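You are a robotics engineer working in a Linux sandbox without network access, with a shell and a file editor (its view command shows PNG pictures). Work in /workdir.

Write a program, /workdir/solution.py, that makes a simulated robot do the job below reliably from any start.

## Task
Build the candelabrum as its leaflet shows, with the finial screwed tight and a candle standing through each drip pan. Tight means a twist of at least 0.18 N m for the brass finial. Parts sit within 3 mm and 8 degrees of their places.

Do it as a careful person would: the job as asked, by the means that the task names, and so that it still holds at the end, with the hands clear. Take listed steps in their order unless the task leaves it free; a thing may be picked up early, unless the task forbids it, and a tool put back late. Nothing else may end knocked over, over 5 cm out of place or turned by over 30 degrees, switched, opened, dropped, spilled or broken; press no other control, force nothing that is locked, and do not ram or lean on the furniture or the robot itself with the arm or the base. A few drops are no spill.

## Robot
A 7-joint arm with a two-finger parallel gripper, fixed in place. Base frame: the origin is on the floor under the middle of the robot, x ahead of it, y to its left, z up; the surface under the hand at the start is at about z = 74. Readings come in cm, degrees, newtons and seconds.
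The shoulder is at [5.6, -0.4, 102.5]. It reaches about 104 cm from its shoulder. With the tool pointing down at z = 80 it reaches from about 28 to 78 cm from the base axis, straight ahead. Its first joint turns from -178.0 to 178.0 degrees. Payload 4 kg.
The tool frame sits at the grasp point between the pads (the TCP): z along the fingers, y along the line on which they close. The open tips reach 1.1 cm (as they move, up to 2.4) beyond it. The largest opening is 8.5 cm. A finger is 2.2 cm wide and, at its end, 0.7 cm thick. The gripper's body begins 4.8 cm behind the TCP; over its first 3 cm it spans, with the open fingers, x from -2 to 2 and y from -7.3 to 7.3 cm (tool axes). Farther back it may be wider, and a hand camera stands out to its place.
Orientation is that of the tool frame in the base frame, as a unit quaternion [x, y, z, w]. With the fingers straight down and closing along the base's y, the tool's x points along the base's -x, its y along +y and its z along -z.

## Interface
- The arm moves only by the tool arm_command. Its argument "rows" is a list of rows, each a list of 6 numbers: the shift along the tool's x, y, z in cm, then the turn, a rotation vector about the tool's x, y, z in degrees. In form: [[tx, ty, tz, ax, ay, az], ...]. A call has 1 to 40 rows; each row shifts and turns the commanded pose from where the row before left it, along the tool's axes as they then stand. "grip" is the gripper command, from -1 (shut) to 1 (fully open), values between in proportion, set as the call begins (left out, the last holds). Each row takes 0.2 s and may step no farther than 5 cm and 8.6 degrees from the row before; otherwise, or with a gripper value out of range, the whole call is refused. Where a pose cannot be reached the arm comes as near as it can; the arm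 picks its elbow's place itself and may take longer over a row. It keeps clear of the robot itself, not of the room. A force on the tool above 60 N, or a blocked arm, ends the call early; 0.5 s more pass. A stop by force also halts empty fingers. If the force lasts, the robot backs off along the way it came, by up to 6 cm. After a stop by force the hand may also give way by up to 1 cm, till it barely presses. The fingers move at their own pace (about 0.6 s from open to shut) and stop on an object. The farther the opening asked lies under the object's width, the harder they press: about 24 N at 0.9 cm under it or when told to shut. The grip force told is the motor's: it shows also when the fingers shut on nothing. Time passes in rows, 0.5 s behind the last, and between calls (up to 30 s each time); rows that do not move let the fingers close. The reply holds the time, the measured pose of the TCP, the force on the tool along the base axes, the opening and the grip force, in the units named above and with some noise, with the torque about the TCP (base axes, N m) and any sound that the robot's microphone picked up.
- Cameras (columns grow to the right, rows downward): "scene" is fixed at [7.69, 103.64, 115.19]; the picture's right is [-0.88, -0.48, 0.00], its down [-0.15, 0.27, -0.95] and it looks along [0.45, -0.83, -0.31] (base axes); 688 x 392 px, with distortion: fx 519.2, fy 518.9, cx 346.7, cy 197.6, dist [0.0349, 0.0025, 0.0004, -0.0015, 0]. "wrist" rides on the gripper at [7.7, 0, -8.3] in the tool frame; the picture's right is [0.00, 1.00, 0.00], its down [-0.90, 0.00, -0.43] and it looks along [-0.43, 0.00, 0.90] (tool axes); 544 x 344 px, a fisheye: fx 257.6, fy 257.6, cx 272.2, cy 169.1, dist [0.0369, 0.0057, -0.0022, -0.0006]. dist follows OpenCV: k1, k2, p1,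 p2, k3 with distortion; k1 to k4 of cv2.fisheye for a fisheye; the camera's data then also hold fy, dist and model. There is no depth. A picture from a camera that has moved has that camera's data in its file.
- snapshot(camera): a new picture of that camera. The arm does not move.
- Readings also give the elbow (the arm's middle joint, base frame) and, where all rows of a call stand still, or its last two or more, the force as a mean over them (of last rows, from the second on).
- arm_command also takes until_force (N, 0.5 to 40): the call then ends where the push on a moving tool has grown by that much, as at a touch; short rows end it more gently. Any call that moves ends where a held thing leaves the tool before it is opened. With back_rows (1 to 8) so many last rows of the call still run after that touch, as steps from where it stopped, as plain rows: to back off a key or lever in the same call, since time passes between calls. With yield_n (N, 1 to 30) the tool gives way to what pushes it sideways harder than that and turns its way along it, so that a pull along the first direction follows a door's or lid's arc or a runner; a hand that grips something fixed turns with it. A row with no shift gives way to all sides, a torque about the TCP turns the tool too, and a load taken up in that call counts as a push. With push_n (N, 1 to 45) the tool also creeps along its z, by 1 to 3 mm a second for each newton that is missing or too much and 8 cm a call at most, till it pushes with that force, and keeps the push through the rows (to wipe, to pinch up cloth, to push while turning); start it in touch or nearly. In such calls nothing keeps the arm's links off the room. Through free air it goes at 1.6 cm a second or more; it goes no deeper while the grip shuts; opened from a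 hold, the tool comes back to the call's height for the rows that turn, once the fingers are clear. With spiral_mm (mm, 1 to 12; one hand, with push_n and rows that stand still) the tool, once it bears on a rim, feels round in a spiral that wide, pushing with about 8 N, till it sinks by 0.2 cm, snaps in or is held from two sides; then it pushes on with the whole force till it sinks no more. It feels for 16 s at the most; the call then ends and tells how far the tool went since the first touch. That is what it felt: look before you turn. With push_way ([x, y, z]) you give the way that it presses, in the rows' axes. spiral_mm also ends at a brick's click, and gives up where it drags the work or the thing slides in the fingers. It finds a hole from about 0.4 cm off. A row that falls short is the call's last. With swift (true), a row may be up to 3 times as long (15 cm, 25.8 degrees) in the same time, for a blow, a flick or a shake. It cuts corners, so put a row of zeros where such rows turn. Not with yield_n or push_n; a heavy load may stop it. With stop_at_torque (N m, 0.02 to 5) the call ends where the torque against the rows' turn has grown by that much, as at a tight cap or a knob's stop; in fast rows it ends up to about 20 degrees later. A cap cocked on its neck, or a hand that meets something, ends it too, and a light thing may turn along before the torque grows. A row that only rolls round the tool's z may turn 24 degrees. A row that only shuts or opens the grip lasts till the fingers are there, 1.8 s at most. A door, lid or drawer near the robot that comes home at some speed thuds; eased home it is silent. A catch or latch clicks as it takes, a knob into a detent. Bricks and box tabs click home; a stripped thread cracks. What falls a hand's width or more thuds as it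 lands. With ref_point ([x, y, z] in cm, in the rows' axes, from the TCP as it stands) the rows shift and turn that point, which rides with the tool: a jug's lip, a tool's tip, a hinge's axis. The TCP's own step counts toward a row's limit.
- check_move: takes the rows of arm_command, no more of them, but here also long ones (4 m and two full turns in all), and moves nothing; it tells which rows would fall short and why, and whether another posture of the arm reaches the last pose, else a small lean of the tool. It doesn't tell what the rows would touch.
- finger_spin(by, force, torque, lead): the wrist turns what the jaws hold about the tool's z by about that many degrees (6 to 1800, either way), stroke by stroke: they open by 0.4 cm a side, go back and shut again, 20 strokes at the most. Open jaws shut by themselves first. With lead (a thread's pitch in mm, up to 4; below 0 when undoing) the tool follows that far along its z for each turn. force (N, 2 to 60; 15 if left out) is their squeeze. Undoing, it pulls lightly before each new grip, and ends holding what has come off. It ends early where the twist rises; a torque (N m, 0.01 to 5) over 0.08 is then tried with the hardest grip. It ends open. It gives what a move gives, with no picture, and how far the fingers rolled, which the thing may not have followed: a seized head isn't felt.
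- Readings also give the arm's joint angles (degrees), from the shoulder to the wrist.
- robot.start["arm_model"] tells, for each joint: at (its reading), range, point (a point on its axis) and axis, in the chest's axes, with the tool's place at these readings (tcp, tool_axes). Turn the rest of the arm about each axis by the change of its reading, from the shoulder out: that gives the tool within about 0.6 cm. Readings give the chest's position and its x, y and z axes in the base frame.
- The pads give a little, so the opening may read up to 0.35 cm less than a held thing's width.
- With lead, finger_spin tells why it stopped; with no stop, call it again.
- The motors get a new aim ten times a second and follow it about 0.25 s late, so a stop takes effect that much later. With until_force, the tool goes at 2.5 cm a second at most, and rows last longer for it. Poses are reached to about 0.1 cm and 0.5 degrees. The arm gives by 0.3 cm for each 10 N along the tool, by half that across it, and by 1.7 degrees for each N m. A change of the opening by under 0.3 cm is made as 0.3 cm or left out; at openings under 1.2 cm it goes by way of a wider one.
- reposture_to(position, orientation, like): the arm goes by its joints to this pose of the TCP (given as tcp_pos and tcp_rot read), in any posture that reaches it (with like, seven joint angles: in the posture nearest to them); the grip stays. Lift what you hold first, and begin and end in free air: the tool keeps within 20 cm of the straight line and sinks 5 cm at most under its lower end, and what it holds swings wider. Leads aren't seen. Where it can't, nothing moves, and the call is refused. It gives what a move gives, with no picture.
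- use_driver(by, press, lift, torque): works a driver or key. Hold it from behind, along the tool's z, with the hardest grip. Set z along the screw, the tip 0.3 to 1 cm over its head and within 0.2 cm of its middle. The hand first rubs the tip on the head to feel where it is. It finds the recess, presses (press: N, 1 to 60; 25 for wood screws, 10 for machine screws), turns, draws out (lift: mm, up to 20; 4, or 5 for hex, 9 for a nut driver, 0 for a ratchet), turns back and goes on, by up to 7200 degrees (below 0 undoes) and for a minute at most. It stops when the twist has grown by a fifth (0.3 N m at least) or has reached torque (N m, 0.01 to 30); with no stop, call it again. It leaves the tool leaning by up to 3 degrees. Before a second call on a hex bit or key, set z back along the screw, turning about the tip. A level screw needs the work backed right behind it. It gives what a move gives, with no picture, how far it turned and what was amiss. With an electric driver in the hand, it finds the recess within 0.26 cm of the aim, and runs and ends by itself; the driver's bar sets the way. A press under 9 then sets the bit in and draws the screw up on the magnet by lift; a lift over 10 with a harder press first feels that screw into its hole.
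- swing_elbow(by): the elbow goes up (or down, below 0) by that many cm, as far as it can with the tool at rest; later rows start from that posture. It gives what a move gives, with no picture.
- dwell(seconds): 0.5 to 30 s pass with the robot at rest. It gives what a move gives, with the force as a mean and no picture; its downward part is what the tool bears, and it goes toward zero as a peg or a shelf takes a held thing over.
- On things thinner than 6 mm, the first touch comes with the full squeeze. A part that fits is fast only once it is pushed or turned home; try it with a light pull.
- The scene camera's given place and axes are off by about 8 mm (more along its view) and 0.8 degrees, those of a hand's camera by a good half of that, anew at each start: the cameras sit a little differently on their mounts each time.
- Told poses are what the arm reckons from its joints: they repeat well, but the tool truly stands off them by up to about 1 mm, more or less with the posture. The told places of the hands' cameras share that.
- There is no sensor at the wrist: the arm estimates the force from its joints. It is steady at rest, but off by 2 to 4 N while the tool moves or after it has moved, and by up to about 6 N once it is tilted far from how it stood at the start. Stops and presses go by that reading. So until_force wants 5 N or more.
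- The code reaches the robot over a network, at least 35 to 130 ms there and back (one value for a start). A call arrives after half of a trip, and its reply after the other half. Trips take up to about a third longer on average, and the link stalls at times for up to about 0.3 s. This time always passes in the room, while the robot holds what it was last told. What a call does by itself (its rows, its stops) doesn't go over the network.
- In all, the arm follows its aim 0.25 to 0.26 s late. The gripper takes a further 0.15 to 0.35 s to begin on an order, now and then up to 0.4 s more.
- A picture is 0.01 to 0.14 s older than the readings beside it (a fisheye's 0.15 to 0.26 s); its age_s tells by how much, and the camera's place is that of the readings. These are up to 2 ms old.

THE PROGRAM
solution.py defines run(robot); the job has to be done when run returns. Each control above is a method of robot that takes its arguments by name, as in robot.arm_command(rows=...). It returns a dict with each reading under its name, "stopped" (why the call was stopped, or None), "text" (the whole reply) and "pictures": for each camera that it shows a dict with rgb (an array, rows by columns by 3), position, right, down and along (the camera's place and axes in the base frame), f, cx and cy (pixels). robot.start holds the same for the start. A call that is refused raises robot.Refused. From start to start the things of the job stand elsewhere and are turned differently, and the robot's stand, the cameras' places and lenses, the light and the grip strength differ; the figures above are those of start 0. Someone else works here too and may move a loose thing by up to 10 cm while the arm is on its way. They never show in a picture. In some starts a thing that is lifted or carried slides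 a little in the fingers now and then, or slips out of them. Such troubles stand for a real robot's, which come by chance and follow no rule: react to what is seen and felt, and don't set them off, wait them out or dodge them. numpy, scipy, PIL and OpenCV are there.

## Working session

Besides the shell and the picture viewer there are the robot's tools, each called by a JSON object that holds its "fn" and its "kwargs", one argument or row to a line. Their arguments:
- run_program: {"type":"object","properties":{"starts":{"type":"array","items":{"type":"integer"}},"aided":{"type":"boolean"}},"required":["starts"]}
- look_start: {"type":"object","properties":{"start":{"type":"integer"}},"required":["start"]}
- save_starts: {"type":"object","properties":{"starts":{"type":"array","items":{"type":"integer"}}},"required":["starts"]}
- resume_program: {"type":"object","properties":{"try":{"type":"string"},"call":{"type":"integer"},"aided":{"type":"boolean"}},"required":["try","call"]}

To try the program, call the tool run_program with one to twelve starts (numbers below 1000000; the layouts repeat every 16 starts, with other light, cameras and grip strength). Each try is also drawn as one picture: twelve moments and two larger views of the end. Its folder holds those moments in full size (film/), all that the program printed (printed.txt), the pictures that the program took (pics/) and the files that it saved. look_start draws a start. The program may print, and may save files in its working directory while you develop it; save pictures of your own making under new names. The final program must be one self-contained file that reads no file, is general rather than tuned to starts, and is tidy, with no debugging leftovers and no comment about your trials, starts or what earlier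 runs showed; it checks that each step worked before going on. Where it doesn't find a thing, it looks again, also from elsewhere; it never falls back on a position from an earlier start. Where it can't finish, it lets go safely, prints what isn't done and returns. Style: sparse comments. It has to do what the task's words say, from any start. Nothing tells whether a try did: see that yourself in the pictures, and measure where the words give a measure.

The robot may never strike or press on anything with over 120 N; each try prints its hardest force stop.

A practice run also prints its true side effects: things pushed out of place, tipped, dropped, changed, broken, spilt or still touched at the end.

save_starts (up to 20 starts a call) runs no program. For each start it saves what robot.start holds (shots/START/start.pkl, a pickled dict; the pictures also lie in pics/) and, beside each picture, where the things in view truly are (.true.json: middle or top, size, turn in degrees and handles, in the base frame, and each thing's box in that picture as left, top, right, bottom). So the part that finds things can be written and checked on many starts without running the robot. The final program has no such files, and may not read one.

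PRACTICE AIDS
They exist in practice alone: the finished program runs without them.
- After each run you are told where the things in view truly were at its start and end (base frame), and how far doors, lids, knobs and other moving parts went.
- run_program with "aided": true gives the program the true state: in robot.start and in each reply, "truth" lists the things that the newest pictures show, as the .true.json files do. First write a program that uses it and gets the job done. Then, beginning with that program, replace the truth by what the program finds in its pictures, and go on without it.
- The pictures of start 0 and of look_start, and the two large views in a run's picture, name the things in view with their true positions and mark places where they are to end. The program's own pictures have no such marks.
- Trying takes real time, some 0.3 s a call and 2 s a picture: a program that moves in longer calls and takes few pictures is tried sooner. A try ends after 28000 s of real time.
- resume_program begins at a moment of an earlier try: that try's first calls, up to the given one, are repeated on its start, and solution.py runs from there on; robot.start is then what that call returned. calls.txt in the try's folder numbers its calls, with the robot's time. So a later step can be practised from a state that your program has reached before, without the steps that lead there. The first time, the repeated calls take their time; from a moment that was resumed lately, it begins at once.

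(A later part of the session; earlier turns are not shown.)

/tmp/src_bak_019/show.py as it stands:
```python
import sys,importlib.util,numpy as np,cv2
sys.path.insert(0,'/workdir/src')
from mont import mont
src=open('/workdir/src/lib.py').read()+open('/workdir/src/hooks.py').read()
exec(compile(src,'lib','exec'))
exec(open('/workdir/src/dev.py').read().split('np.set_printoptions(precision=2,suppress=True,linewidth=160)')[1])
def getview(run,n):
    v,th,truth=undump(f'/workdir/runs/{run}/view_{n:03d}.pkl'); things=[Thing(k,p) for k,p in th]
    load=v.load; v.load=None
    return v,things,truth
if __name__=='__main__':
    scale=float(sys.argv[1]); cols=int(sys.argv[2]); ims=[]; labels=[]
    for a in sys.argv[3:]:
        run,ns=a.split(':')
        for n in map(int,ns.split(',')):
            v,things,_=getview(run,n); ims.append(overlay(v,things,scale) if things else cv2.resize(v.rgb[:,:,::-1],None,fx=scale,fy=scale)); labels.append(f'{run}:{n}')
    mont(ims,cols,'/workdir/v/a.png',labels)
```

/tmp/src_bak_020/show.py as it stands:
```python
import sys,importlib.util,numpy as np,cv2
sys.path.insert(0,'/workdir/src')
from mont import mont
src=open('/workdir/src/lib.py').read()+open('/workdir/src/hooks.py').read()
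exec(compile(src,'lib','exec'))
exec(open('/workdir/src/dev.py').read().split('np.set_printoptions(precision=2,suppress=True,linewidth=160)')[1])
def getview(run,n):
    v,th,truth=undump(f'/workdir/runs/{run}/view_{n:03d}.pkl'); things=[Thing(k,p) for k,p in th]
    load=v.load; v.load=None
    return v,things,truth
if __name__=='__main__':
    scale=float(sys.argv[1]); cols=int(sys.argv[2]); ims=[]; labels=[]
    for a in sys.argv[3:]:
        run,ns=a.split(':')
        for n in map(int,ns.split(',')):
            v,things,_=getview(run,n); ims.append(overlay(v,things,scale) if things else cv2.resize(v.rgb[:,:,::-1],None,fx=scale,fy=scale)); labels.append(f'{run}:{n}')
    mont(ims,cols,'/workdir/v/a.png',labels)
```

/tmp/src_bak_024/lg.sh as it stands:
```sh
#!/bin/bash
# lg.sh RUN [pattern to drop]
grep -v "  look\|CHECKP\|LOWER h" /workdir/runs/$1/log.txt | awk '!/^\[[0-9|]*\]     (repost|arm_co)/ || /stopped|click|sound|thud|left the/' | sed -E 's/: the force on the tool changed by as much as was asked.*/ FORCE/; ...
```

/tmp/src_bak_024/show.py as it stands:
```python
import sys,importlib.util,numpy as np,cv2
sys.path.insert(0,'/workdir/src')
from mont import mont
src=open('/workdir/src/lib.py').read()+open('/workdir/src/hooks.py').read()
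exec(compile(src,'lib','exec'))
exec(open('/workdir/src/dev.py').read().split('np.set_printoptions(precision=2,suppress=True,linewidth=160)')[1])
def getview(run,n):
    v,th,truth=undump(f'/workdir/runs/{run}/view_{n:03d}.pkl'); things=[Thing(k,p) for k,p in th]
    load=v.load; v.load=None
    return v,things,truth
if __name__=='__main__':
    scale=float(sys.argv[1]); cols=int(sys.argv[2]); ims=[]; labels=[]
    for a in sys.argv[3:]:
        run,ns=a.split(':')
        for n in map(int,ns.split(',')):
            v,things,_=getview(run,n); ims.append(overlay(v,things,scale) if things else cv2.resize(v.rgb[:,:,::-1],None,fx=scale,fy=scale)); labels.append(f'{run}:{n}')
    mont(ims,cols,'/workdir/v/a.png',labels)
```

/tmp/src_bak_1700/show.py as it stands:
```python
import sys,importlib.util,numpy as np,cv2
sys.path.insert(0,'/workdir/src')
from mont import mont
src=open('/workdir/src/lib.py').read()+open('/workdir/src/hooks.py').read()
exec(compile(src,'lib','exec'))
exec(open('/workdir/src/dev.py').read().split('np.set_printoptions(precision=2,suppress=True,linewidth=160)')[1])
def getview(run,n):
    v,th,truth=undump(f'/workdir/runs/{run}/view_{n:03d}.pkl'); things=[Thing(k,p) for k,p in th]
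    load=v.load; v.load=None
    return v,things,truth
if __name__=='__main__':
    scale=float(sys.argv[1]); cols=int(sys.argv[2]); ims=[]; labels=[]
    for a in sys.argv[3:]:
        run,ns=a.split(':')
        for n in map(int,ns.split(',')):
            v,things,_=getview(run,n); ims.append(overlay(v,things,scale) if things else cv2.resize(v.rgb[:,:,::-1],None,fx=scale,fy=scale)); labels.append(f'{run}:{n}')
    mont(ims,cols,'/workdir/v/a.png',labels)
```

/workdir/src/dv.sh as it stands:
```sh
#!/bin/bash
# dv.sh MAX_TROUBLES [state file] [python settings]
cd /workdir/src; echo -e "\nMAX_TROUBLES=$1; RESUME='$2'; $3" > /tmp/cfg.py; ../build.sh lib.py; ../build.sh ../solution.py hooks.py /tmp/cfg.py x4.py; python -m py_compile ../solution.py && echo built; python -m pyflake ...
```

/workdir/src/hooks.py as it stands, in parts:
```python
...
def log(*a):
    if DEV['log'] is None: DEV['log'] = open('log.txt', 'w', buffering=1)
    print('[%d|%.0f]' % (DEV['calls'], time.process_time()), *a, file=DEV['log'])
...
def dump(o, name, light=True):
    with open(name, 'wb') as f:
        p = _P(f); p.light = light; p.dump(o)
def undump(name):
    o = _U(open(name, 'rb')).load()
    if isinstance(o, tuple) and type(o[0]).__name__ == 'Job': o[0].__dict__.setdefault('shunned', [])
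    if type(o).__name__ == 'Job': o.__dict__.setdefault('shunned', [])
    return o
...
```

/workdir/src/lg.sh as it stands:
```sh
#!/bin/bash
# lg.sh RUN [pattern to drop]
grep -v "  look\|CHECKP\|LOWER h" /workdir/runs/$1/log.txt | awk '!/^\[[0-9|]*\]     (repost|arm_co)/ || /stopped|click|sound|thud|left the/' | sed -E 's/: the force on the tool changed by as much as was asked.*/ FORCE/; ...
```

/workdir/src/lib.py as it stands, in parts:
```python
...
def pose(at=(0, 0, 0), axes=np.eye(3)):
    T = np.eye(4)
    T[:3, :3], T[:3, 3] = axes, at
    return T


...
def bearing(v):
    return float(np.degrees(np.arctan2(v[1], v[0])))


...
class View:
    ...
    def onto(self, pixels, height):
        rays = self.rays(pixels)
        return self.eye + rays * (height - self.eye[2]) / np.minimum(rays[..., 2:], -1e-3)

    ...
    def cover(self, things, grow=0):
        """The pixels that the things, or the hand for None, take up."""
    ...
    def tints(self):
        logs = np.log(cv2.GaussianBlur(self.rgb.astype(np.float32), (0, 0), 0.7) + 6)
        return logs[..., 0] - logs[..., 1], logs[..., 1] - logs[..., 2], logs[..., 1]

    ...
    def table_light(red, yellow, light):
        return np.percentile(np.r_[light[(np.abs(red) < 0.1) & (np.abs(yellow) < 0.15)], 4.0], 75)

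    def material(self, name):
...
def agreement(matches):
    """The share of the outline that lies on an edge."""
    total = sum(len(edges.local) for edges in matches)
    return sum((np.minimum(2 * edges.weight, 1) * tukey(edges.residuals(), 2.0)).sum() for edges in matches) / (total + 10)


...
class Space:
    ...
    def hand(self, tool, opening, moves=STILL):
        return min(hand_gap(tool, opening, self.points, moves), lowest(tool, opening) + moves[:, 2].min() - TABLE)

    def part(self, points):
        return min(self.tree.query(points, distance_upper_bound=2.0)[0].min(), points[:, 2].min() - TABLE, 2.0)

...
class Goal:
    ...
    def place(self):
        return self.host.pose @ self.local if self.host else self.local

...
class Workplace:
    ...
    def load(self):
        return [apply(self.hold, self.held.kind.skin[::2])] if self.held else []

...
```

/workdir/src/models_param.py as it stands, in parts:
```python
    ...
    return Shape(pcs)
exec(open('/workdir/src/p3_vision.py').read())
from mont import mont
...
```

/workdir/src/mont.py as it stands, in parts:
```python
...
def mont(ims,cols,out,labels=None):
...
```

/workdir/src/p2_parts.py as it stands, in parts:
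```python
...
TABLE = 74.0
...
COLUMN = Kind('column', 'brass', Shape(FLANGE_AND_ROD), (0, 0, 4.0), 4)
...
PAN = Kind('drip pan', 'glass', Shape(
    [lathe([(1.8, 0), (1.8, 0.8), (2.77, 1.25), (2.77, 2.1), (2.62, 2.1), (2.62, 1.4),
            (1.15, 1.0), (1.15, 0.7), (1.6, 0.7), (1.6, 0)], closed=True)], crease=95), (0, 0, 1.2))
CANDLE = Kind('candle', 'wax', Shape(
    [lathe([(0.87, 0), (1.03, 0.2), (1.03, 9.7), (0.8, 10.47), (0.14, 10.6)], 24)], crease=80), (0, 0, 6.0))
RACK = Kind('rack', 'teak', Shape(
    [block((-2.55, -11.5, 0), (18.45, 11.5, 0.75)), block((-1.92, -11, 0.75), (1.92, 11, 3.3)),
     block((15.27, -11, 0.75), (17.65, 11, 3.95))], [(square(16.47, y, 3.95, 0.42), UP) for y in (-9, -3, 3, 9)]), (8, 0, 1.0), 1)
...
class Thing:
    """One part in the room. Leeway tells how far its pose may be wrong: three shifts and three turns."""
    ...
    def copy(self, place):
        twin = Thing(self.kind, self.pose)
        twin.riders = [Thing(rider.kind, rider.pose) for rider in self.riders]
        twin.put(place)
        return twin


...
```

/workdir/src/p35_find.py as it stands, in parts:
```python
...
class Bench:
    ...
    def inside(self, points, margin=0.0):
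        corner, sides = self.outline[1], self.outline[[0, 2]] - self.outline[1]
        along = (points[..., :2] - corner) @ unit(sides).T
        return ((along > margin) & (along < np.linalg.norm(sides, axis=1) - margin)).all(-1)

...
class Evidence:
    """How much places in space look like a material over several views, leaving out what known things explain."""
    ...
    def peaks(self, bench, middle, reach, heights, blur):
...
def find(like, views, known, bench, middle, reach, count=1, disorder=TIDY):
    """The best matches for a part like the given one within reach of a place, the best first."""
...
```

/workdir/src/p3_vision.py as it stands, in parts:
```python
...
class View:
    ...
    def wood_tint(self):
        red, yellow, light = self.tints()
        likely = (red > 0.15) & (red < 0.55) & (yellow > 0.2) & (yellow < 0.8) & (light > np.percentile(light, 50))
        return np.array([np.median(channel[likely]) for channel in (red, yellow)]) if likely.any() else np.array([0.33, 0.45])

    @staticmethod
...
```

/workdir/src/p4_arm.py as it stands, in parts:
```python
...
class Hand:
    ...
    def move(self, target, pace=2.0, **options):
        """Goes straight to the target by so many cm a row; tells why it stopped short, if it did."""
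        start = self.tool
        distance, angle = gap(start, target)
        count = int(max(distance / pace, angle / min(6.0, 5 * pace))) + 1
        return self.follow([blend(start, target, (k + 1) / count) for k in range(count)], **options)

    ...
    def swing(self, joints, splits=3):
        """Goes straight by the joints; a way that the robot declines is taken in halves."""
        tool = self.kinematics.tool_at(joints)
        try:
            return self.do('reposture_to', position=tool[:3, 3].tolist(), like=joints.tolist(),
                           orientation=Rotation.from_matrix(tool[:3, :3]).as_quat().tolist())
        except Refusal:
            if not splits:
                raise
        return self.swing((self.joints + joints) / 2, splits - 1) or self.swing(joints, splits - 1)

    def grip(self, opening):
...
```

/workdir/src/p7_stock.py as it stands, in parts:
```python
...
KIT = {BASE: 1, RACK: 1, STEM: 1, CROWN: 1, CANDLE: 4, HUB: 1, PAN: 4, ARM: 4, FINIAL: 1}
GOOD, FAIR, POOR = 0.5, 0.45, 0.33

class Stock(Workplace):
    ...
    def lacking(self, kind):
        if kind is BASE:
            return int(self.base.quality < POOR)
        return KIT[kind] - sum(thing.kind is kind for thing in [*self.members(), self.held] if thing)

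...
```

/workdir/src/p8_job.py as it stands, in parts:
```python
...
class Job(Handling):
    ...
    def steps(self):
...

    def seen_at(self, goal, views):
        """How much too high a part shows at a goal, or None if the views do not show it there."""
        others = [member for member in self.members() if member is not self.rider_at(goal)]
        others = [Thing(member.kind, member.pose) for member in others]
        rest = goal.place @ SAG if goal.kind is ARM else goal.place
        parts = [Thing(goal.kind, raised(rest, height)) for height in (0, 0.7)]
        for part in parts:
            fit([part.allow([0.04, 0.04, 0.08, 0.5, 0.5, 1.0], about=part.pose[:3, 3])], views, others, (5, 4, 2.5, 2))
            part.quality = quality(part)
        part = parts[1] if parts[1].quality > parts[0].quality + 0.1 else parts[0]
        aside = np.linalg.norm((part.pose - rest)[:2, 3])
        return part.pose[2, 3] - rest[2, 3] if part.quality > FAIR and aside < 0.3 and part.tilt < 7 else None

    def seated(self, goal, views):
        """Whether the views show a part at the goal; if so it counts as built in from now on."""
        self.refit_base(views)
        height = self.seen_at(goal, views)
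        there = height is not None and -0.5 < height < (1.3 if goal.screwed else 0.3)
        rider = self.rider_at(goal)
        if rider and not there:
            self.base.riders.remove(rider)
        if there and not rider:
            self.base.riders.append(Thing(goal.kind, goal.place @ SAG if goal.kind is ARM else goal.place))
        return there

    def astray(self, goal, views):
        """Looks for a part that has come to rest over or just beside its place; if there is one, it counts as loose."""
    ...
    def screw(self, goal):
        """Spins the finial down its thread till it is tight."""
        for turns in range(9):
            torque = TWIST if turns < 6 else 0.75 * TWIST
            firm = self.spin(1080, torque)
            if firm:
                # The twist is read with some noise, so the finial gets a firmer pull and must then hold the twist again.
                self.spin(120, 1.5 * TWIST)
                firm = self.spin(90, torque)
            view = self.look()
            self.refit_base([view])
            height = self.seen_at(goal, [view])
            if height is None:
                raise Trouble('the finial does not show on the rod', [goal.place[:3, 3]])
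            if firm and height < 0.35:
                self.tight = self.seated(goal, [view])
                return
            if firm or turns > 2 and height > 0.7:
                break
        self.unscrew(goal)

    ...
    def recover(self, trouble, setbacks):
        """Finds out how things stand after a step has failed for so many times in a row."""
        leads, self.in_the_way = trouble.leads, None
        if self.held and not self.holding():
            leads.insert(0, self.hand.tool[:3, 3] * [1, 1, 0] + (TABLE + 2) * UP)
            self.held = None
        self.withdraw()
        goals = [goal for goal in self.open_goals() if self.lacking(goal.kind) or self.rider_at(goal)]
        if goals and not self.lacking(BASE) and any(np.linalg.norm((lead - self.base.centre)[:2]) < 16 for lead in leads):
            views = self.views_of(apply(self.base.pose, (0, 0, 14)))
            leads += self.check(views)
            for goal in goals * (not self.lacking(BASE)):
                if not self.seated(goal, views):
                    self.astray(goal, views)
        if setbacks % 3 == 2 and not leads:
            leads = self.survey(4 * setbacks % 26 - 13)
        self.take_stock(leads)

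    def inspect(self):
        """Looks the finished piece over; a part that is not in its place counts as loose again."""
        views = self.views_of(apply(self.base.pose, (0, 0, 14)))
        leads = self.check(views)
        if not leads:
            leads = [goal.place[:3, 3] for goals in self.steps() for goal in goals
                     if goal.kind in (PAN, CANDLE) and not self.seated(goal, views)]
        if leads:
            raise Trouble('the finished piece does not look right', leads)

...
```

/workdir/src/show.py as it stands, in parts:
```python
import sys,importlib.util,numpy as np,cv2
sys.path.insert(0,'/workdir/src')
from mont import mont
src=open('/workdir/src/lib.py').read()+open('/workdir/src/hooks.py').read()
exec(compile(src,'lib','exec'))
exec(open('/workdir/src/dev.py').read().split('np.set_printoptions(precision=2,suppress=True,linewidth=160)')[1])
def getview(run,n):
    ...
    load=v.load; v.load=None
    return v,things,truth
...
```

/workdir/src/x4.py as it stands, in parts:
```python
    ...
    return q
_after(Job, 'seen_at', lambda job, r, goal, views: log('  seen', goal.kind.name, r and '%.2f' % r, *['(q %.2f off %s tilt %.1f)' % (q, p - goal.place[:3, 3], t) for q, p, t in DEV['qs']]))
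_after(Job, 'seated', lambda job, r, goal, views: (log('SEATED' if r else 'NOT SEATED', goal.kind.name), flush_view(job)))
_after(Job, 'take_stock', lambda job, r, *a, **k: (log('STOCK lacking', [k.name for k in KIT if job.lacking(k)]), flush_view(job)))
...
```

```bash
cd /workdir/src; cat > /tmp/rep.py <<'E'
def rep(f,a,b):
    s=open(f).read(); assert s.count(a)==1,(f,a,s.count(a)); open(f,'w').write(s.replace(a,b))
E
python - <<'E'
exec(open('/tmp/rep.py').read())
rep('p4_arm.py','''a way that the robot declines is taken in halves."""''','''a way that the robot declines is taken in halves, or in rows if it is short."""''')
rep('p4_arm.py','''        except Refusal:
            if not splits:
''','''        except Refusal:
            if np.abs(joints - self.joints).max() < 12:
                return self.move(tool, until_force=20)
            if not splits:
''')
rep('p7_stock.py','GOOD, FAIR, POOR = 0.5, 0.45, 0.33','GOOD, FAIR, POOR, FAINT = 0.5, 0.45, 0.33, 0.27')
rep('p8_job.py','def seen_at(self, goal, views):','def seen_at(self, goal, views, least=FAIR):')
rep('p8_job.py','if part.quality > FAIR and aside','if part.quality > least and aside')
rep('p8_job.py','def seated(self, goal, views):','def seated(self, goal, views, least=FAIR):')
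rep('p8_job.py','''        height = self.seen_at(goal, views)
        there''','''        height = self.seen_at(goal, views, least)
        there''')
rep('p8_job.py','''                    self.astray(goal, views)
''','''                    self.astray(goal, views)
                    # A glass pan stands out only faintly against a pale ground.
                    if goal.kind is PAN and self.lacking(PAN):
                        self.seated(goal, views, FAINT)
''')
rep('p8_job.py','''            leads = [goal.place[:3, 3] for goals in self.steps() for goal in goals
                     if goal.kind in (PAN, CANDLE) and not self.seated(goal, views)]''','''            least = {PAN: FAINT, CANDLE: POOR}
            leads = [goal.place[:3, 3] for goals in self.steps() for goal in goals
                     if goal.kind in least and not self.seated(goal, views, least[goal.kind])]''')
rep('x4.py',"lambda job, r, goal, views: log('  seen'","lambda job, r, goal, views, *a: log('  seen'")
rep('x4.py',"lambda job, r, goal, views: (log('SEATED'","lambda job, r, goal, views, *a: (log('SEATED'")
E
grep -h "seen candle\|seen finial\|seen crown\|seen stem\|seen hub" ../runs/02[015]_*/log.txt | python -c "
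import sys,re,collections,numpy as np
d=collections.defaultdict(list)
for l in sys.stdin:
    k=l.split('seen ')[1].split()[0]; q=[float(x) for x in re.findall(r'\(q ([0-9.]+)',l)]; d[k].append(max(q))
for k,v in d.items(): print(k,len(v),np.sort(v)[:14])
"
```

```text
stem 24 [0.78 0.79 0.81 0.81 0.82 0.82 0.82 0.82 0.82 0.82 0.83 0.83 0.83 0.83]
hub 26 [0.43 0.45 0.51 0.53 0.54 0.54 0.55 0.55 0.56 0.57 0.58 0.59 0.61 0.64]
crown 24 [0.53 0.61 0.61 0.62 0.62 0.64 0.64 0.64 0.66 0.66 0.68 0.69 0.69 0.7 ]
finial 113 [0.   0.02 0.03 0.03 0.03 0.03 0.03 0.03 0.03 0.03 0.04 0.47 0.47 0.49]
candle 193 [0.1  0.46 0.55 0.58 0.58 0.58 0.59 0.6  0.61 0.62 0.62 0.63 0.63 0.63]
```

```bash
cd /workdir/src; grep "seen finial" ../runs/02[015]_*/log.txt | sed 's/..\/runs\///; s/\/log.txt//' | python -c "
import sys,re
L=[l.rstrip() for l in sys.stdin]
L=[(max(float(x) for x in re.findall(r'\(q ([0-9.]+)',l)),l) for l in L]
for q,l in sorted(L)[11:26]: print(re.sub(' +',' ',l)[:170])
"; grep "seen finial" ../runs/025_start4[89]/log.txt | cut -c20-200
```

```text
025_start53:[602|138] seen finial 0.02 (q 0.47 off [-0.01 0.01 0.02] tilt 0.2) (q 0.22 off [0. 0.01 0.7 ] tilt 0.2)
025_start53:[602|139] seen finial 0.02 (q 0.47 off [-0.01 0.01 0.02] tilt 0.2) (q 0.21 off [0. 0.01 0.71] tilt 0.2)
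025_start53:[597|138] seen finial 0.00 (q 0.49 off [0.04 0.03 0. ] tilt 0.4) (q 0.19 off [0.02 0.01 0.71] tilt 0.2)
020_start18:[467|85] seen finial 0.03 (q 0.51 off [-0.02 0.08 0.03] tilt 0.4) (q 0.23 off [0. 0.04 0.67] tilt 0.2)
025_start49:[410|106] seen finial 0.16 (q 0.51 off [ 0.07 -0.05 0.16] tilt 0.1) (q 0.42 off [-0.04 -0.07 0.51] tilt 0.4)
020_start18:[459|84] seen finial 0.53 (q 0.25 off [ 0.02 -0.01 0.05] tilt 0.2) (q 0.52 off [-0.06 0.07 0.53] tilt 0.3)
025_start50:[360|94] seen finial -0.01 (q 0.52 off [-0.01 0.01 -0.01] tilt 0.3) (q 0.16 off [-0.01 0.01 0.7 ] tilt 0.1)
025_start50:[360|95] seen finial -0.01 (q 0.52 off [-0.01 0.01 -0.01] tilt 0.3) (q 0.16 off [-0.01 0.01 0.69] tilt 0.1)
020_start41:[444|77] seen finial 0.13 (q 0.53 off [0.04 0.02 0.13] tilt 0.1) (q 0.54 off [-0.05 -0.05 0.45] tilt 0.3)
025_start49:[413|107] seen finial 0.09 (q 0.54 off [ 0.02 -0.06 0.09] tilt 0.3) (q 0.19 off [ 0.02 -0. 0.7 ] tilt 0.1)
025_start53:[594|137] seen finial 0.21 (q 0.54 off [0.07 0.03 0.21] tilt 0.6) (q 0.36 off [-0.04 0.05 0.43] tilt 0.2)
020_start21:[458|88] seen finial 0.05 (q 0.56 off [-0.02 -0.02 0.05] tilt 0.3) (q 0.32 off [-0.02 -0.02 0.65] tilt 0.3)
021_start47:[585|137] seen finial -0.03 (q 0.56 off [-0.04 -0.01 -0.03] tilt 0.3) (q 0.18 off [-0.03 0. 0.69] tilt 0.3)
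021_start47:[585|137] seen finial -0.03 (q 0.56 off [-0.04 -0.01 -0.03] tilt 0.3) (q 0.19 off [-0.03 0. 0.69] tilt 0.3)
025_start52:[606|325] seen finial 0.03 (q 0.56 off [0.02 0.01 0.03] tilt 0.3) (q 0.34 off [0.01 0.02 0.67] tilt 0.1)
/log.txt:[487|144]   seen finial 0.22 (q 0.67 off [-0.01  0.07  0.22] tilt 0.7) (q 0.27 off [-0.02 -0.03  0.59] tilt 0.1)
/log.txt:[490|144]   seen finial 0.07 (q 0.67 off [-0.02  0.06  0.07] tilt 0.6) (q 0.17 off [0.   0.04 0.74] tilt 0.3)
/log.txt:[495|144]   seen finial 0.08 (q 0.60 off [-0.02  0.06  0.08] tilt 0.3) (q 0.20 off [0.   0.04 0.69] tilt 0.2)
/log.txt:[495|145]   seen finial 0.08 (q 0.60 off [-0.02  0.06  0.08] tilt 0.3) (q 0.19 off [0.   0.04 0.69] tilt 0.2)
/log.txt:[410|106]   seen finial 0.16 (q 0.51 off [ 0.07 -0.05  0.16] tilt 0.1) (q 0.42 off [-0.04 -0.07  0.51] tilt 0.4)
/log.txt:[413|107]   seen finial 0.09 (q 0.54 off [ 0.02 -0.06  0.09] tilt 0.3) (q 0.19 off [ 0.02 -0.    0.7 ] tilt 0.1)
/log.txt:[418|108]   seen finial -0.05 (q 0.68 off [ 0.01 -0.06 -0.05] tilt 0.2) (q 0.24 off [ 0.   -0.05  0.6 ] tilt 0.1)
/log.txt:[418|108]   seen finial -0.05 (q 0.68 off [ 0.01 -0.06 -0.05] tilt 0.2) (q 0.25 off [ 0.   -0.05  0.6 ] tilt 0.1)
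```

```bash
cd /workdir/src; python - <<'E'
exec(open('/tmp/rep.py').read())
rep('p7_stock.py','GOOD, FAIR, POOR, FAINT = 0.5, 0.45, 0.33, 0.27','GOOD, FAIR, POOR = 0.5, 0.45, 0.33')
rep('p8_job.py','''                    # A glass pan stands out only faintly against a pale ground.
                    if goal.kind is PAN and self.lacking(PAN):
                        self.seated(goal, views, FAINT)
''','''                    # Glare or a pale ground weakens a match; it will do if the part shows nowhere beside its place.
                    if self.lacking(goal.kind):
                        self.seated(goal, views, POOR)
''')
rep('p8_job.py','''            least = {PAN: FAINT, CANDLE: POOR}
''','')
rep('p8_job.py',"if goal.kind in least and not self.seated(goal, views, least[goal.kind])]","if goal.kind in (PAN, CANDLE) and not self.seated(goal, views, POOR)]")
s=open('p8_job.py').read()
assert s.count('self.seen_at(goal, [view])')==2
s=s.replace('self.seen_at(goal, [view])','self.seen_at(goal, [view], POOR)').replace('self.tight = self.seated(goal, [view])','self.tight = self.seated(goal, [view], POOR)')
open('p8_job.py','w').write(s)
E
grep -n "def recover" -A22 p8_job.py; W=175 ./lg.sh 025_start52 | awk -F'[][|]' '$2>=200 && $2<=400' | grep "PLAN\|GONE\|DRAG\|TROUBLE\|thing arm\|SEATED" | cut -c1-170; W=175 ./lg.sh 025_start53 | awk -F'[][|]' '$2<=110' | grep -v "thing" | head
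```

```text
628:    def recover(self, trouble, setbacks):
629-        """Finds out how things stand after a step has failed for so many times in a row."""
630-        leads, self.in_the_way = trouble.leads, None
631-        if self.held and not self.holding():
632-            leads.insert(0, self.hand.tool[:3, 3] * [1, 1, 0] + (TABLE + 2) * UP)
633-            self.held = None
634-        self.withdraw()
635-        goals = [goal for goal in self.open_goals() if self.lacking(goal.kind) or self.rider_at(goal)]
636-        if goals and not self.lacking(BASE) and any(np.linalg.norm((lead - self.base.centre)[:2]) < 16 for lead in leads):
637-            views = self.views_of(apply(self.base.pose, (0, 0, 14)))
638-            leads += self.check(views)
639-            for goal in goals * (not self.lacking(BASE)):
640-                if not self.seated(goal, views):
641-                    self.astray(goal, views)
642-                    # Glare or a pale ground weakens a match; it will do if the part shows nowhere beside its place.
643-                    if self.lacking(goal.kind):
644-                        self.seated(goal, views, POOR)
645-        if setbacks % 3 == 2 and not leads:
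646-            leads = self.survey(4 * setbacks % 26 - 13)
647-        self.take_stock(leads)
648-
649-    def inspect(self):
650-        """Looks the finished piece over; a part that is not in its place counts as loose again."""
[230|92] GONE [array([ 19.22, -19.11, 75.02])]
[258|118] PLAN stem at [ 70.56 -13.03 77.9 ] tilt 0 cost 1.6 (pick lean 30 roll -0, o1.6, b5) -> GOAL
[289|122] SEATED stem
[289|125] PLAN hub at [ 53.8 -28.83 75.6 ] tilt 0 cost 1.7 (pick lean 30 roll -0, o1.6, b5) -> GOAL
[323|127] SEATED hub
[323|191] PLAN arm at [28.25 34.93 75.51] tilt 85 cost 4.4 (pick lean 25 roll -0, o1.6, b5) -> GOAL
[360|197] SEATED arm
[360|260] PLAN None
[360|271] DRAG True arm [61.89 17.77 75.52] [59.06 18.34 78.72] lean 0 [0. 4. 0.]
[370|271] TROUBLE the arm lay too tight to be grasped [array([61.89, 21.77, 75.52])]
[396|290] PLAN arm at [50. 39.88 78.67] tilt 5 cost 0.3 (pick lean -5 roll 5, o1.6, b5) -> GOAL
[0|1] SURVEY 0
[61|7] TROUBLE the marble base was not found []
[61|7] SURVEY 0
[104|30] STOCK lacking []
[104|31] PLAN stem at [ 34.66 -35.77 77.89] tilt 0 cost 1.6 (pick lean 30 roll -0, o1.6, b5) -> GOAL
```

```bash
cd /workdir/src; grep -v "arm_co\|repost\|CHECKP" ../runs/025_start52/log.txt | awk -F'[][|]' '$2<=260' | grep -v "thing \(candle\|drip\|arm\|rack\|marble\)" | awk '/  look/{printf "%s ",$NF; next} {print}' | cut -c1-170; grep "thing" ../runs/025_start52/log.txt | awk -F'[][|]' '$2<=120' | cut -c1-120 | head -40
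```

```text
[0|1] TROUBLE nothing has been seen yet []
[0|1] SURVEY 0
1 2 3 4 5 6 7 8 9 10 11 12 13 14 15 16 17 18 19 20 21 22 [76|41] SURVEY 13
23 24 25 26 27 28 29 30 31 32 [107|46] STOCK lacking ['rack', 'candle']
[107|49] PLAN stem at [ 64.72 -12.74  77.9 ] tilt 0 cost 1.5 (pick lean 30 roll -0, o1.6, b5) -> GOAL
33 34 [119|49]   GONE [array([ 64.68, -12.73,  77.9 ])]
[119|49] TROUBLE something is no longer where it was [array([ 64.68, -12.73,  77.9 ])]
35 36 37 [133|53] SURVEY 0
38 39 40 41 42 43 44 45 46 47 48 49 50 [176|75] SURVEY 13
51 52 53 54 55 56 57 58 59 60 61 62 63 64 65 66 [230|92]   GONE [array([ 19.22, -19.11,  75.02])]
67 68 69 70 71 72 73 74 [258|116] STOCK lacking ['rack', 'candle']
[258|118] PLAN stem at [ 70.56 -13.03  77.9 ] tilt 0 cost 1.6 (pick lean 30 roll -0, o1.6, b5) -> GOAL
[0|1] TROUBLE nothing has been seen yet []
[119|49] TROUBLE something is no longer where it was [array([ 64.68, -12.73,  77.9 ])]
```

```bash
cd /workdir/src; grep "STOCK" ../runs/02[015]_*/log.txt | grep -v "lacking \[\]" | sed 's/..\/runs\///; s/\/log.txt//' | grep -v "start42\|start50" | cut -c1-120; grep -n "list_things\|def checkpoint" -A3 hooks.py | head -30; python show.py 0.9 4 025_start52:4,5,6,11,12,14,15,16,17,18,19,20
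```

```text
025_start52:[107|46] STOCK lacking ['rack', 'candle']
025_start52:[258|116] STOCK lacking ['rack', 'candle']
89:def checkpoint(job, *extra):
90-    log('CHECKPOINT', DEV['calls']); dump((job, extra), 'state_%d.pkl' % DEV['calls'])
91-def resume(robot, path):
92-    job, extra = undump(path); job.hand.reading = robot.start
--
97:def list_things(job):
98-    for t in job.things: log('  thing', t.kind.name, t.centre, 'tilt %.0f' % t.tilt, 'q %.2f' % getattr(t, 'quality', 0))
99-    log('  lens', job.hand.lens.error[:3, 3], rotation_between(np.eye(4), job.hand.lens.error))
```

View /workdir/v/a.png

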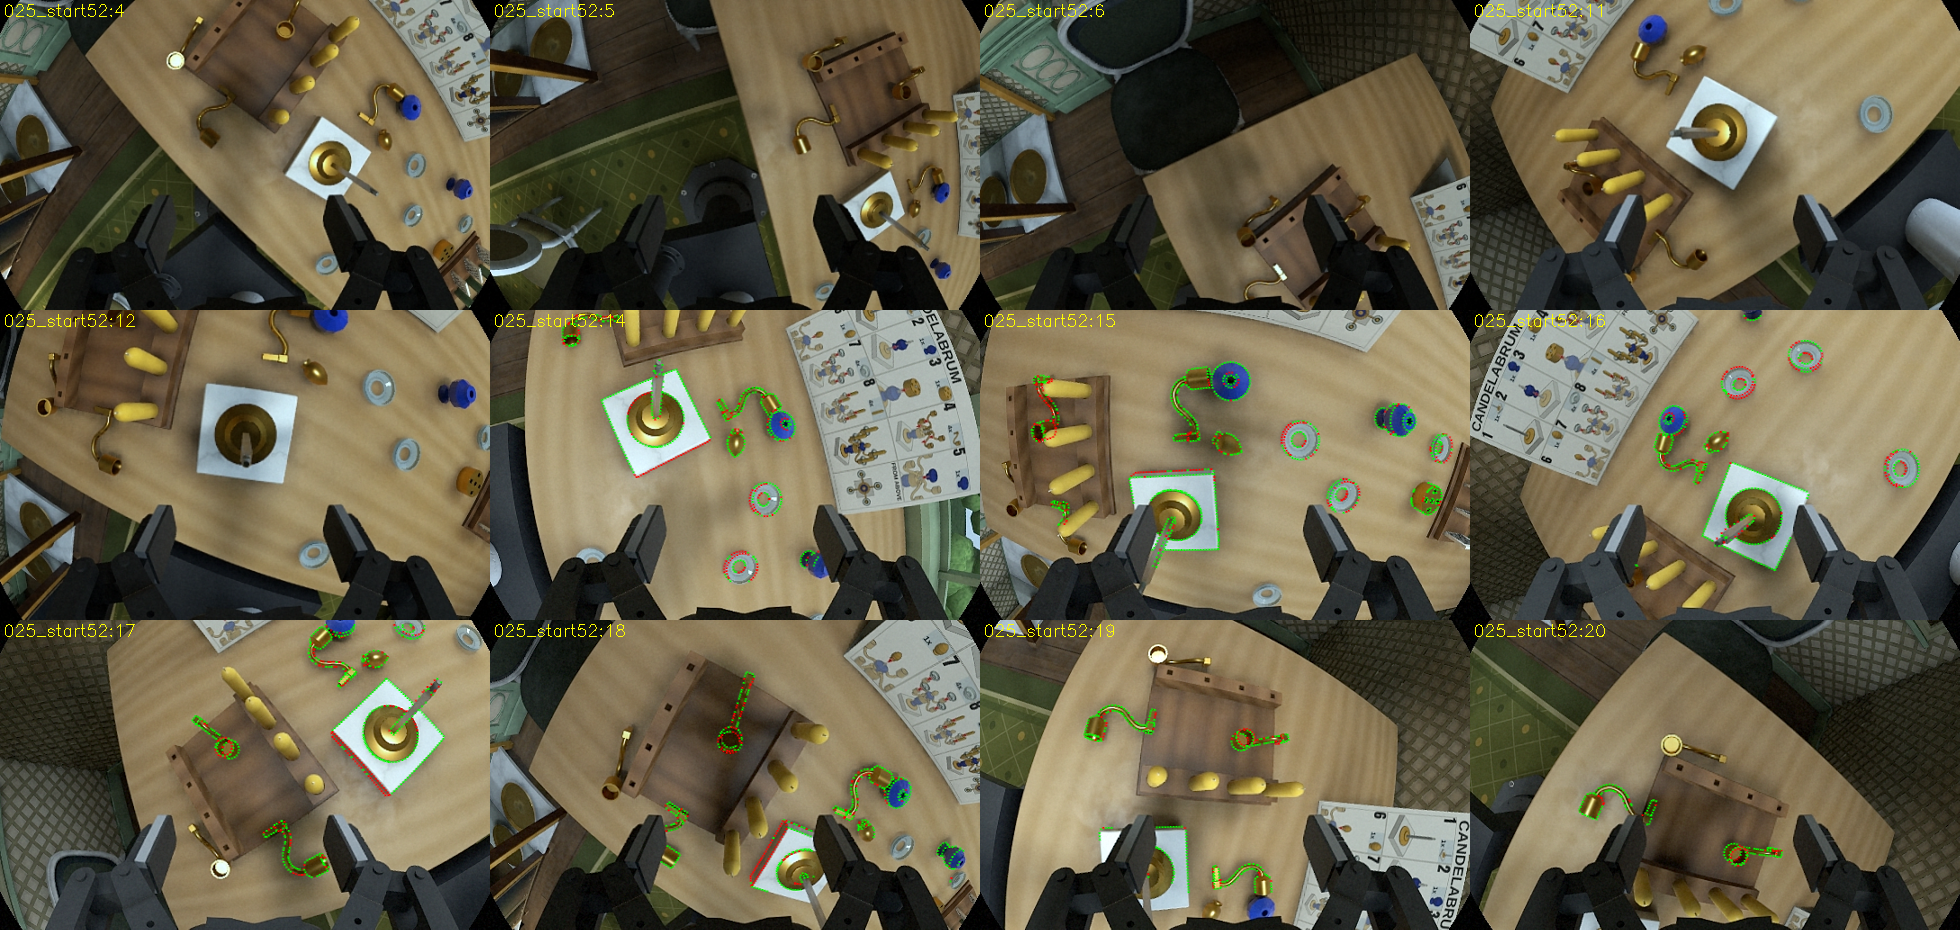

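```bash
cd /workdir/src; cat > /tmp/t23.py <<'E'
import sys; sys.path.insert(0,'/workdir/src'); sys.argv=['x']
from show import *
job,_=undump('/workdir/runs/025_start52/state_107.pkl')
def gv(n):
    v=getview('025_start52',n)[0]; v.lens,v.wood=job.hand.lens,job.hand.wood; return v
print(job.hand.wood, job.hand.lens.error[:3,3])
views=[gv(n) for n in range(1,14)]
ev=Evidence(views,'teak',[job.base])
print(ev.peaks(job.bench,job.middle,75,[1.0],6.0)[:6])
for t in find(Thing(RACK),views,[job.base],job.bench,job.middle,75): print(t.centre,bearing(t.pose[:3,0]),t.quality,agreement(t.matches))
ims=[]
for n in (4,5,12,17,18,19):
    v=gv(n); ims.append(np.dstack([np.uint8(255*v.material(m)) for m in ('wood','wax','teak')]))
mont(ims,3,'/workdir/v/a.png',['']*6)
E
python /tmp/t23.py; grep -n "rack" ../runs/025_start52/log.txt | head
```

```text
[0.16 0.37] [-0.23 -0.03 -0.73]
[[ 56.35 -39.7   75.  ]]
79:[107|46] STOCK lacking ['rack', 'candle']
196:[258|116] STOCK lacking ['rack', 'candle']
```

View /workdir/v/a.png

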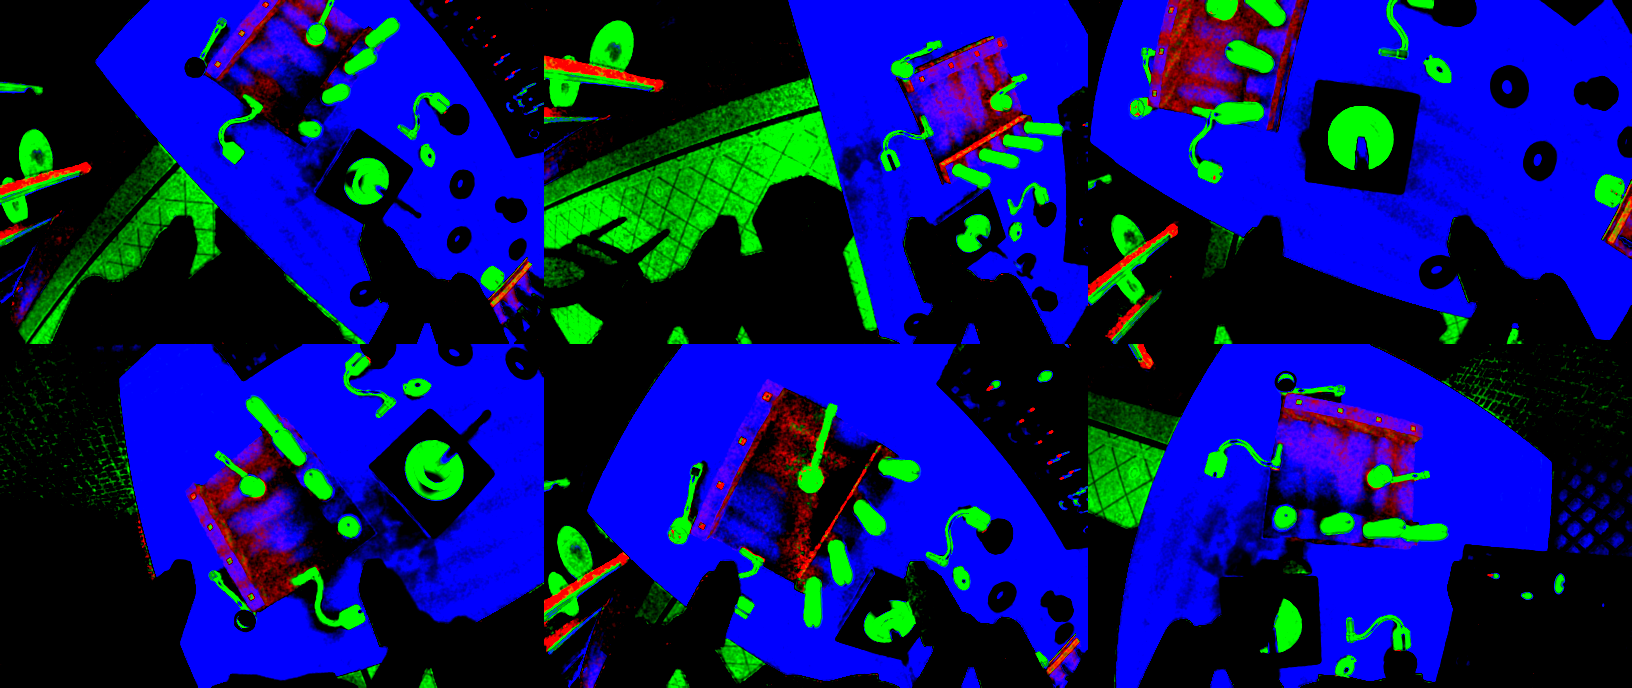

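```bash
cd /workdir/src; cat > t24.py <<'E'
import sys,glob,re; sys.path.insert(0,'/workdir/src'); sys.argv=['x']
from show import *
data={}
for d in sorted(glob.glob('/workdir/runs/0[12][0-9]_*')):
    run=d.split('/')[-1]
    if run[:3] not in ('019','020','021','025'): continue
    st=sorted(int(re.findall(r'state_(\d+)',f)[0]) for f in glob.glob(d+'/state_*.pkl'))
    for k in st:
        job,_=undump(f'{d}/state_{k}.pkl')
        if not job.lacking(RACK): break
    job0,_=undump(f'{d}/state_{st[0]}.pkl')
    rack=next(t for t in job.things if t.kind is RACK)
    others=[t for t in job0.things+job.things if t.kind is not RACK]
    R,T,M=[],[],[]
    for n in range(1,14):
        v=getview(run,n)[0]; v.lens,v.wood=job.hand.lens,job.hand.wood
        red,yel,li=v.tints(); red=red-v.wood[0]; yel=yel-v.wood[1]; li=li-v.table_light(red,yel,li)
        F=np.dstack([red,yel,li]); hid=v.cover([None,*others],5)
        m=ndimage.binary_erosion(v.cover([rack]),iterations=2)&~hid
        R.append(F[m][::7])
        g=np.dstack(np.meshgrid(np.arange(0,544,5),np.arange(0,344,5))).reshape(-1,2)
        p=v.onto(g.astype(np.float32),TABLE); ok=job.bench.inside(p,4)&(np.linalg.norm((p-rack.centre)[:,:2],axis=1)<30)&~(hid|v.cover([rack],5))[g[:,1],g[:,0]]&(v.material('marble')[g[:,1],g[:,0]]<0.8)
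        T.append(F[g[ok,1],g[ok,0]])
        m=v.cover([job0.base])&~v.cover([None,Thing(COLUMN,job0.base.pose)],6); M.append(F[m][::7])
    R,T,M=map(np.vstack,(R,T,M)); data[run]=(R,T,M,job.hand.wood)
    print(run,job.hand.wood,'marble',np.median(M,0),'rack',*np.percentile(R,[15,50,85],axis=0).T,'table',*np.percentile(T,[5,95],axis=0).T)
pickle.dump(data,open('/tmp/teak.pkl','wb'))
E
python t24.py
```

```text
019_start16 [0.29 0.4 ] marble [-0.24 -0.38  0.38] rack [0.13 0.17 0.21] [-0.02  0.06  0.15] [-0.95 -0.69 -0.48] table [-0.02  0.06] [-0.04  0.09] [-0.34  0.08]
019_start22 [0.25 0.37] marble [-0.23 -0.36  0.35] rack [0.07 0.13 0.19] [-0.1   0.01  0.12] [-0.93 -0.67 -0.42] table [-0.02  0.04] [-0.05  0.08] [-0.34  0.06]
019_start25 [0.27 0.39] marble [-0.23 -0.35  0.3 ] rack [0.09 0.14 0.19] [-0.07  0.02  0.12] [-0.96 -0.69 -0.47] table [-0.03  0.04] [-0.07  0.08] [-0.35  0.1 ]
019_start26 [0.29 0.42] marble [-0.24 -0.37  0.35] rack [0.09 0.15 0.21] [-0.08  0.04  0.15] [-0.99 -0.7  -0.38] table [-0.03  0.06] [-0.09  0.1 ] [-0.42  0.09]
019_start27 [0.27 0.42] marble [-0.22 -0.36  0.33] rack [0.08 0.15 0.19] [-0.1   0.03  0.14] [-0.99 -0.71 -0.44] table [-0.16  0.06] [-0.27  0.08] [-0.52  0.1 ]
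019_start28 [0.24 0.4 ] marble [-0.23 -0.36  0.35] rack [0.05 0.14 0.19] [-0.14  0.01  0.13] [-1.05 -0.73 -0.28] table [-0.05  0.06] [-0.11  0.08] [-0.52  0.07]
019_start29 [0.24 0.36] marble [-0.24 -0.36  0.33] rack [0.11 0.15 0.19] [-0.03  0.04  0.13] [-0.99 -0.71 -0.49] table [-0.02  0.05] [-0.06  0.07] [-0.38  0.09]
019_start31 [0.27 0.4 ] marble [-0.24 -0.36  0.4 ] rack [0.08 0.14 0.19] [-0.1   0.01  0.12] [-0.96 -0.65 -0.31] table [-0.1   0.07] [-0.16  0.08] [-0.41  0.11]
020_start17 [0.27 0.4 ] marble [ 0.   -0.02 -0.02] rack [0.11 0.16 0.21] [-0.06  0.04  0.16] [-0.96 -0.66 -0.41] table [-0.13  0.06] [-0.23  0.09] [-0.44  0.11]
020_start18 [0.28 0.41] marble [-0.24 -0.37  0.33] rack [0.07 0.13 0.18] [-0.11 -0.01  0.1 ] [-0.95 -0.62 -0.38] table [-0.02  0.04] [-0.05  0.08] [-0.34  0.09]
020_start19 [0.27 0.38] marble [-0.2  -0.32  0.18] rack [0.09 0.13 0.18] [-0.07  0.02  0.11] [-0.93 -0.68 -0.43] table [-0.02  0.04] [-0.06  0.07] [-0.36  0.07]
020_start20 [0.21 0.36] marble [-0.24 -0.38  0.32] rack [0.09 0.13 0.17] [-0.06  0.02  0.11] [-0.94 -0.72 -0.5 ] table [-0.03  0.05] [-0.07  0.07] [-0.42  0.09]
020_start21 [0.26 0.39] marble [-0.21 -0.34  0.32] rack [0.06 0.14 0.19] [-0.13  0.02  0.13] [-1.07 -0.72 -0.36] table [-0.15  0.07] [-0.26  0.09] [-0.6   0.08]
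020_start24 [0.27 0.41] marble [-0.23 -0.36  0.35] rack [0.09 0.14 0.2 ] [-0.08  0.02  0.15] [-1.04 -0.74 -0.49] table [-0.03  0.05] [-0.08  0.08] [-0.37  0.08]
020_start41 [0.25 0.38] marble [-0.23 -0.36  0.33] rack [0.11 0.15 0.19] [-0.04  0.04  0.12] [-0.91 -0.68 -0.47] table [-0.02  0.04] [-0.05  0.08] [-0.33  0.05]
020_start44 [0.26 0.4 ] marble [-0.23 -0.36  0.34] rack [0.05 0.13 0.18] [-0.14  0.01  0.11] [-1.   -0.7  -0.36] table [-0.08  0.06] [-0.14  0.08] [-0.53  0.06]
021_start23 [0.3  0.43] marble [-0.24 -0.37  0.34] rack [0.1  0.15 0.2 ] [-0.07  0.03  0.13] [-0.93 -0.69 -0.44] table [-0.02  0.05] [-0.06  0.09] [-0.36  0.06]
021_start30 [0.32 0.43] marble [-0.24 -0.37  0.36] rack [0.12 0.16 0.21] [-0.02  0.05  0.18] [-1.01 -0.69 -0.45] table [-0.02  0.06] [-0.06  0.08] [-0.36  0.07]
021_start32 [0.26 0.4 ] marble [-0.24 -0.37  0.37] rack [0.09 0.14 0.19] [-0.06  0.03  0.13] [-0.94 -0.71 -0.42] table [-0.02  0.05] [-0.05  0.06] [-0.34  0.1 ]
021_start38 [0.26 0.4 ] marble [-0.24 -0.38  0.37] rack [0.09 0.14 0.19] [-0.09  0.01  0.11] [-0.89 -0.63 -0.39] table [-0.02  0.05] [-0.05  0.08] [-0.33  0.06]
021_start42 [0.25 0.39] marble [-0.23 -0.36  0.38] rack [0.07 0.13 0.2 ] [-0.1   0.02  0.15] [-1.07 -0.72 -0.39] table [-0.04  0.05] [-0.09  0.08] [-0.41  0.08]
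021_start43 [0.26 0.4 ] marble [-0.23 -0.36  0.34] rack [0.08 0.14 0.19] [-0.09  0.03  0.14] [-1.02 -0.72 -0.46] table [-0.16  0.05] [-0.27  0.07] [-0.49  0.13]
021_start45 [0.3  0.42] marble [-0.24 -0.38  0.35] rack [0.12 0.16 0.2 ] [-0.02  0.05  0.16] [-0.95 -0.67 -0.46] table [-0.01  0.07] [-0.05  0.09] [-0.32  0.03]
021_start47 [0.28 0.41] marble [-0.24 -0.37  0.41] rack [0.06 0.13 0.18] [-0.11  0.01  0.13] [-0.93 -0.63 -0.4 ] table [-0.06  0.05] [-0.12  0.07] [-0.41  0.12]
025_start48 [0.23 0.38] marble [-0.23 -0.37  0.38] rack [0.1  0.15 0.19] [-0.06  0.03  0.13] [-0.92 -0.67 -0.41] table [-0.01  0.06] [-0.04  0.07] [-0.34  0.06]
025_start49 [0.26 0.37] marble [-0.23 -0.36  0.28] rack [0.1  0.15 0.2 ] [-0.06  0.03  0.14] [-1.03 -0.75 -0.43] table [-0.14  0.05] [-0.23  0.08] [-0.46  0.09]
025_start50 [0.27 0.41] marble [-0.23 -0.37  0.36] rack [0.06 0.11 0.16] [-0.12 -0.02  0.09] [-0.94 -0.6  -0.34] table [-0.02  0.04] [-0.05  0.07] [-0.36  0.1 ]
025_start51 [0.26 0.38] marble [-0.22 -0.35  0.35] rack [0.09 0.14 0.18] [-0.07  0.03  0.12] [-0.92 -0.64 -0.42] table [-0.02  0.05] [-0.06  0.08] [-0.38  0.09]
025_start52 [0.16 0.37] marble [-0.27 -0.4   0.32] rack [0.04 0.09 0.13] [-0.13 -0.03  0.07] [-0.95 -0.68 -0.46] table [-0.06  0.02] [-0.11  0.04] [-0.4   0.08]
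025_start53 [0.23 0.36] marble [-0.01 -0.06 -0.13] rack [0.05 0.14 0.19] [-0.12  0.02  0.11] [-1.03 -0.68 -0.34] table [-0.16  0.07] [-0.26  0.09] [-0.45  0.11]
025_start54 [0.27 0.39] marble [-0.25 -0.37  0.33] rack [0.09 0.14 0.18] [-0.08  0.02  0.11] [-0.9  -0.64 -0.4 ] table [-0.02  0.04] [-0.05  0.08] [-0.31  0.05]
025_start55 [0.26 0.38] marble [-0.25 -0.37  0.34] rack [0.1  0.15 0.2 ] [-0.07  0.03  0.13] [-0.9  -0.65 -0.43] table [-0.02  0.05] [-0.05  0.09] [-0.36  0.06]
```

```bash
cd /workdir/src; ls ../shots | tr '\n' ' '; python - <<'E'
exec(open('/tmp/rep.py').read())
rep('p3_vision.py','''        red, yellow, light = self.tints()
        likely = (red > 0.15) & (red < 0.55) & (yellow > 0.2) & (yellow < 0.8) & (light > np.percentile(light, 50))
        return np.array([np.median(channel[likely]) for channel in (red, yellow)]) if likely.any() else np.array([0.33, 0.45])
''','''        """The table's tint under this light: that of the commonest bright, warm colour."""
        red, yellow, light = self.tints()
        colours, tint = np.dstack([red, yellow])[light > np.median(light)], np.array([0.28, 0.45])
        for window in ((0.3, 0.25), (0.18, 0.22), (0.12, 0.2)):
            likely = colours[(np.abs(colours - tint) < window).all(1)]
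            tint = np.median(likely, axis=0) if len(likely) else tint
        return tint
''')
E
./dv.sh 14 "" ""; cat > /tmp/t25.py <<'E'
import sys,glob,re; sys.path.insert(0,'/workdir/src'); sys.argv=['x']
from show import *
data=pickle.load(open('/tmp/teak.pkl','rb'))
for run in list(data)[::2]+['025_start52']:
    vs=[getview(run,n)[0] for n in range(1,11)]; out=[]
    for g in ((1,1,1),(0.82,1,1),(1.2,1,1),(1,1,0.83),(1,1,1.2),(0.85,1,1.18)):
        w=[]
        for v in vs:
            u=copy.copy(v); u.rgb=np.uint8(np.clip(v.rgb*np.array(g),0,255)); w.append(u.wood_tint())
        out.append(np.median(w,0)-data[run][3]-[np.log(g[0]),-np.log(g[2])])
    print(run,data[run][3],*out)
E
python /tmp/t25.py
```

```text
0 1 10 11 12 13 14 15 2 3 4 5 6 7 8 9 built
019_start16 [0.29 0.4 ] [ 0. -0.] [ 0. -0.] [-0.01 -0.  ] [ 0.   -0.01] [0.   0.02] [0.   0.02]
019_start25 [0.27 0.39] [-0. -0.] [ 0. -0.] [-0.01 -0.  ] [-0.   -0.01] [-0.    0.01] [0.   0.01]
019_start27 [0.27 0.42] [-0. -0.] [ 0. -0.] [-0.01 -0.  ] [-0.   -0.01] [-0.    0.02] [0.   0.01]
019_start29 [0.24 0.36] [-0. -0.] [ 0. -0.] [-0.01  0.  ] [-0.   -0.01] [-0.    0.01] [0.   0.01]
020_start17 [0.27 0.4 ] [-0. -0.] [ 0. -0.] [-0.01 -0.  ] [-0.   -0.01] [-0.    0.01] [0.   0.01]
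020_start19 [0.27 0.38] [-0. -0.] [ 0. -0.] [-0.02  0.  ] [-0.   -0.01] [-0.    0.01] [0.   0.01]
020_start21 [0.26 0.39] [-0. -0.] [ 0. -0.] [-0.01 -0.  ] [-0.   -0.01] [-0.    0.01] [0.   0.01]
020_start41 [0.25 0.38] [-0. -0.] [ 0. -0.] [-0.02 -0.  ] [-0.   -0.01] [-0.    0.01] [0.   0.01]
021_start23 [0.3  0.43] [ 0. -0.] [ 0. -0.] [-0.01  0.  ] [ 0.   -0.01] [0.   0.01] [0.   0.01]
021_start32 [0.26 0.4 ] [-0. -0.] [ 0. -0.] [-0.01 -0.  ] [-0.   -0.01] [-0.    0.01] [0.   0.01]
021_start42 [0.25 0.39] [-0. -0.] [ 0. -0.] [-0.01 -0.  ] [-0.   -0.01] [-0.    0.01] [0.   0.01]
021_start45 [0.3  0.42] [0. 0.] [0. 0.] [-0.01  0.  ] [ 0.   -0.01] [0.   0.02] [0.   0.02]
025_start48 [0.23 0.38] [-0. -0.] [ 0. -0.] [-0.01 -0.  ] [-0.   -0.01] [-0.    0.01] [0.   0.01]
025_start50 [0.27 0.41] [-0. -0.] [ 0. -0.] [-0.01 -0.  ] [-0.   -0.01] [0.   0.02] [0.   0.02]
025_start52 [0.16 0.37] [-0.04 -0.04] [-0.01 -0.03] [-0.04 -0.04] [-0.04 -0.04] [-0.04 -0.02] [-0.03 -0.02]
025_start54 [0.27 0.39] [-0. -0.] [ 0. -0.] [-0.03  0.  ] [-0.   -0.01] [-0.    0.01] [0.   0.01]
025_start52 [0.16 0.37] [-0.04 -0.04] [-0.01 -0.03] [-0.04 -0.04] [-0.04 -0.04] [-0.04 -0.02] [-0.03 -0.02]
```

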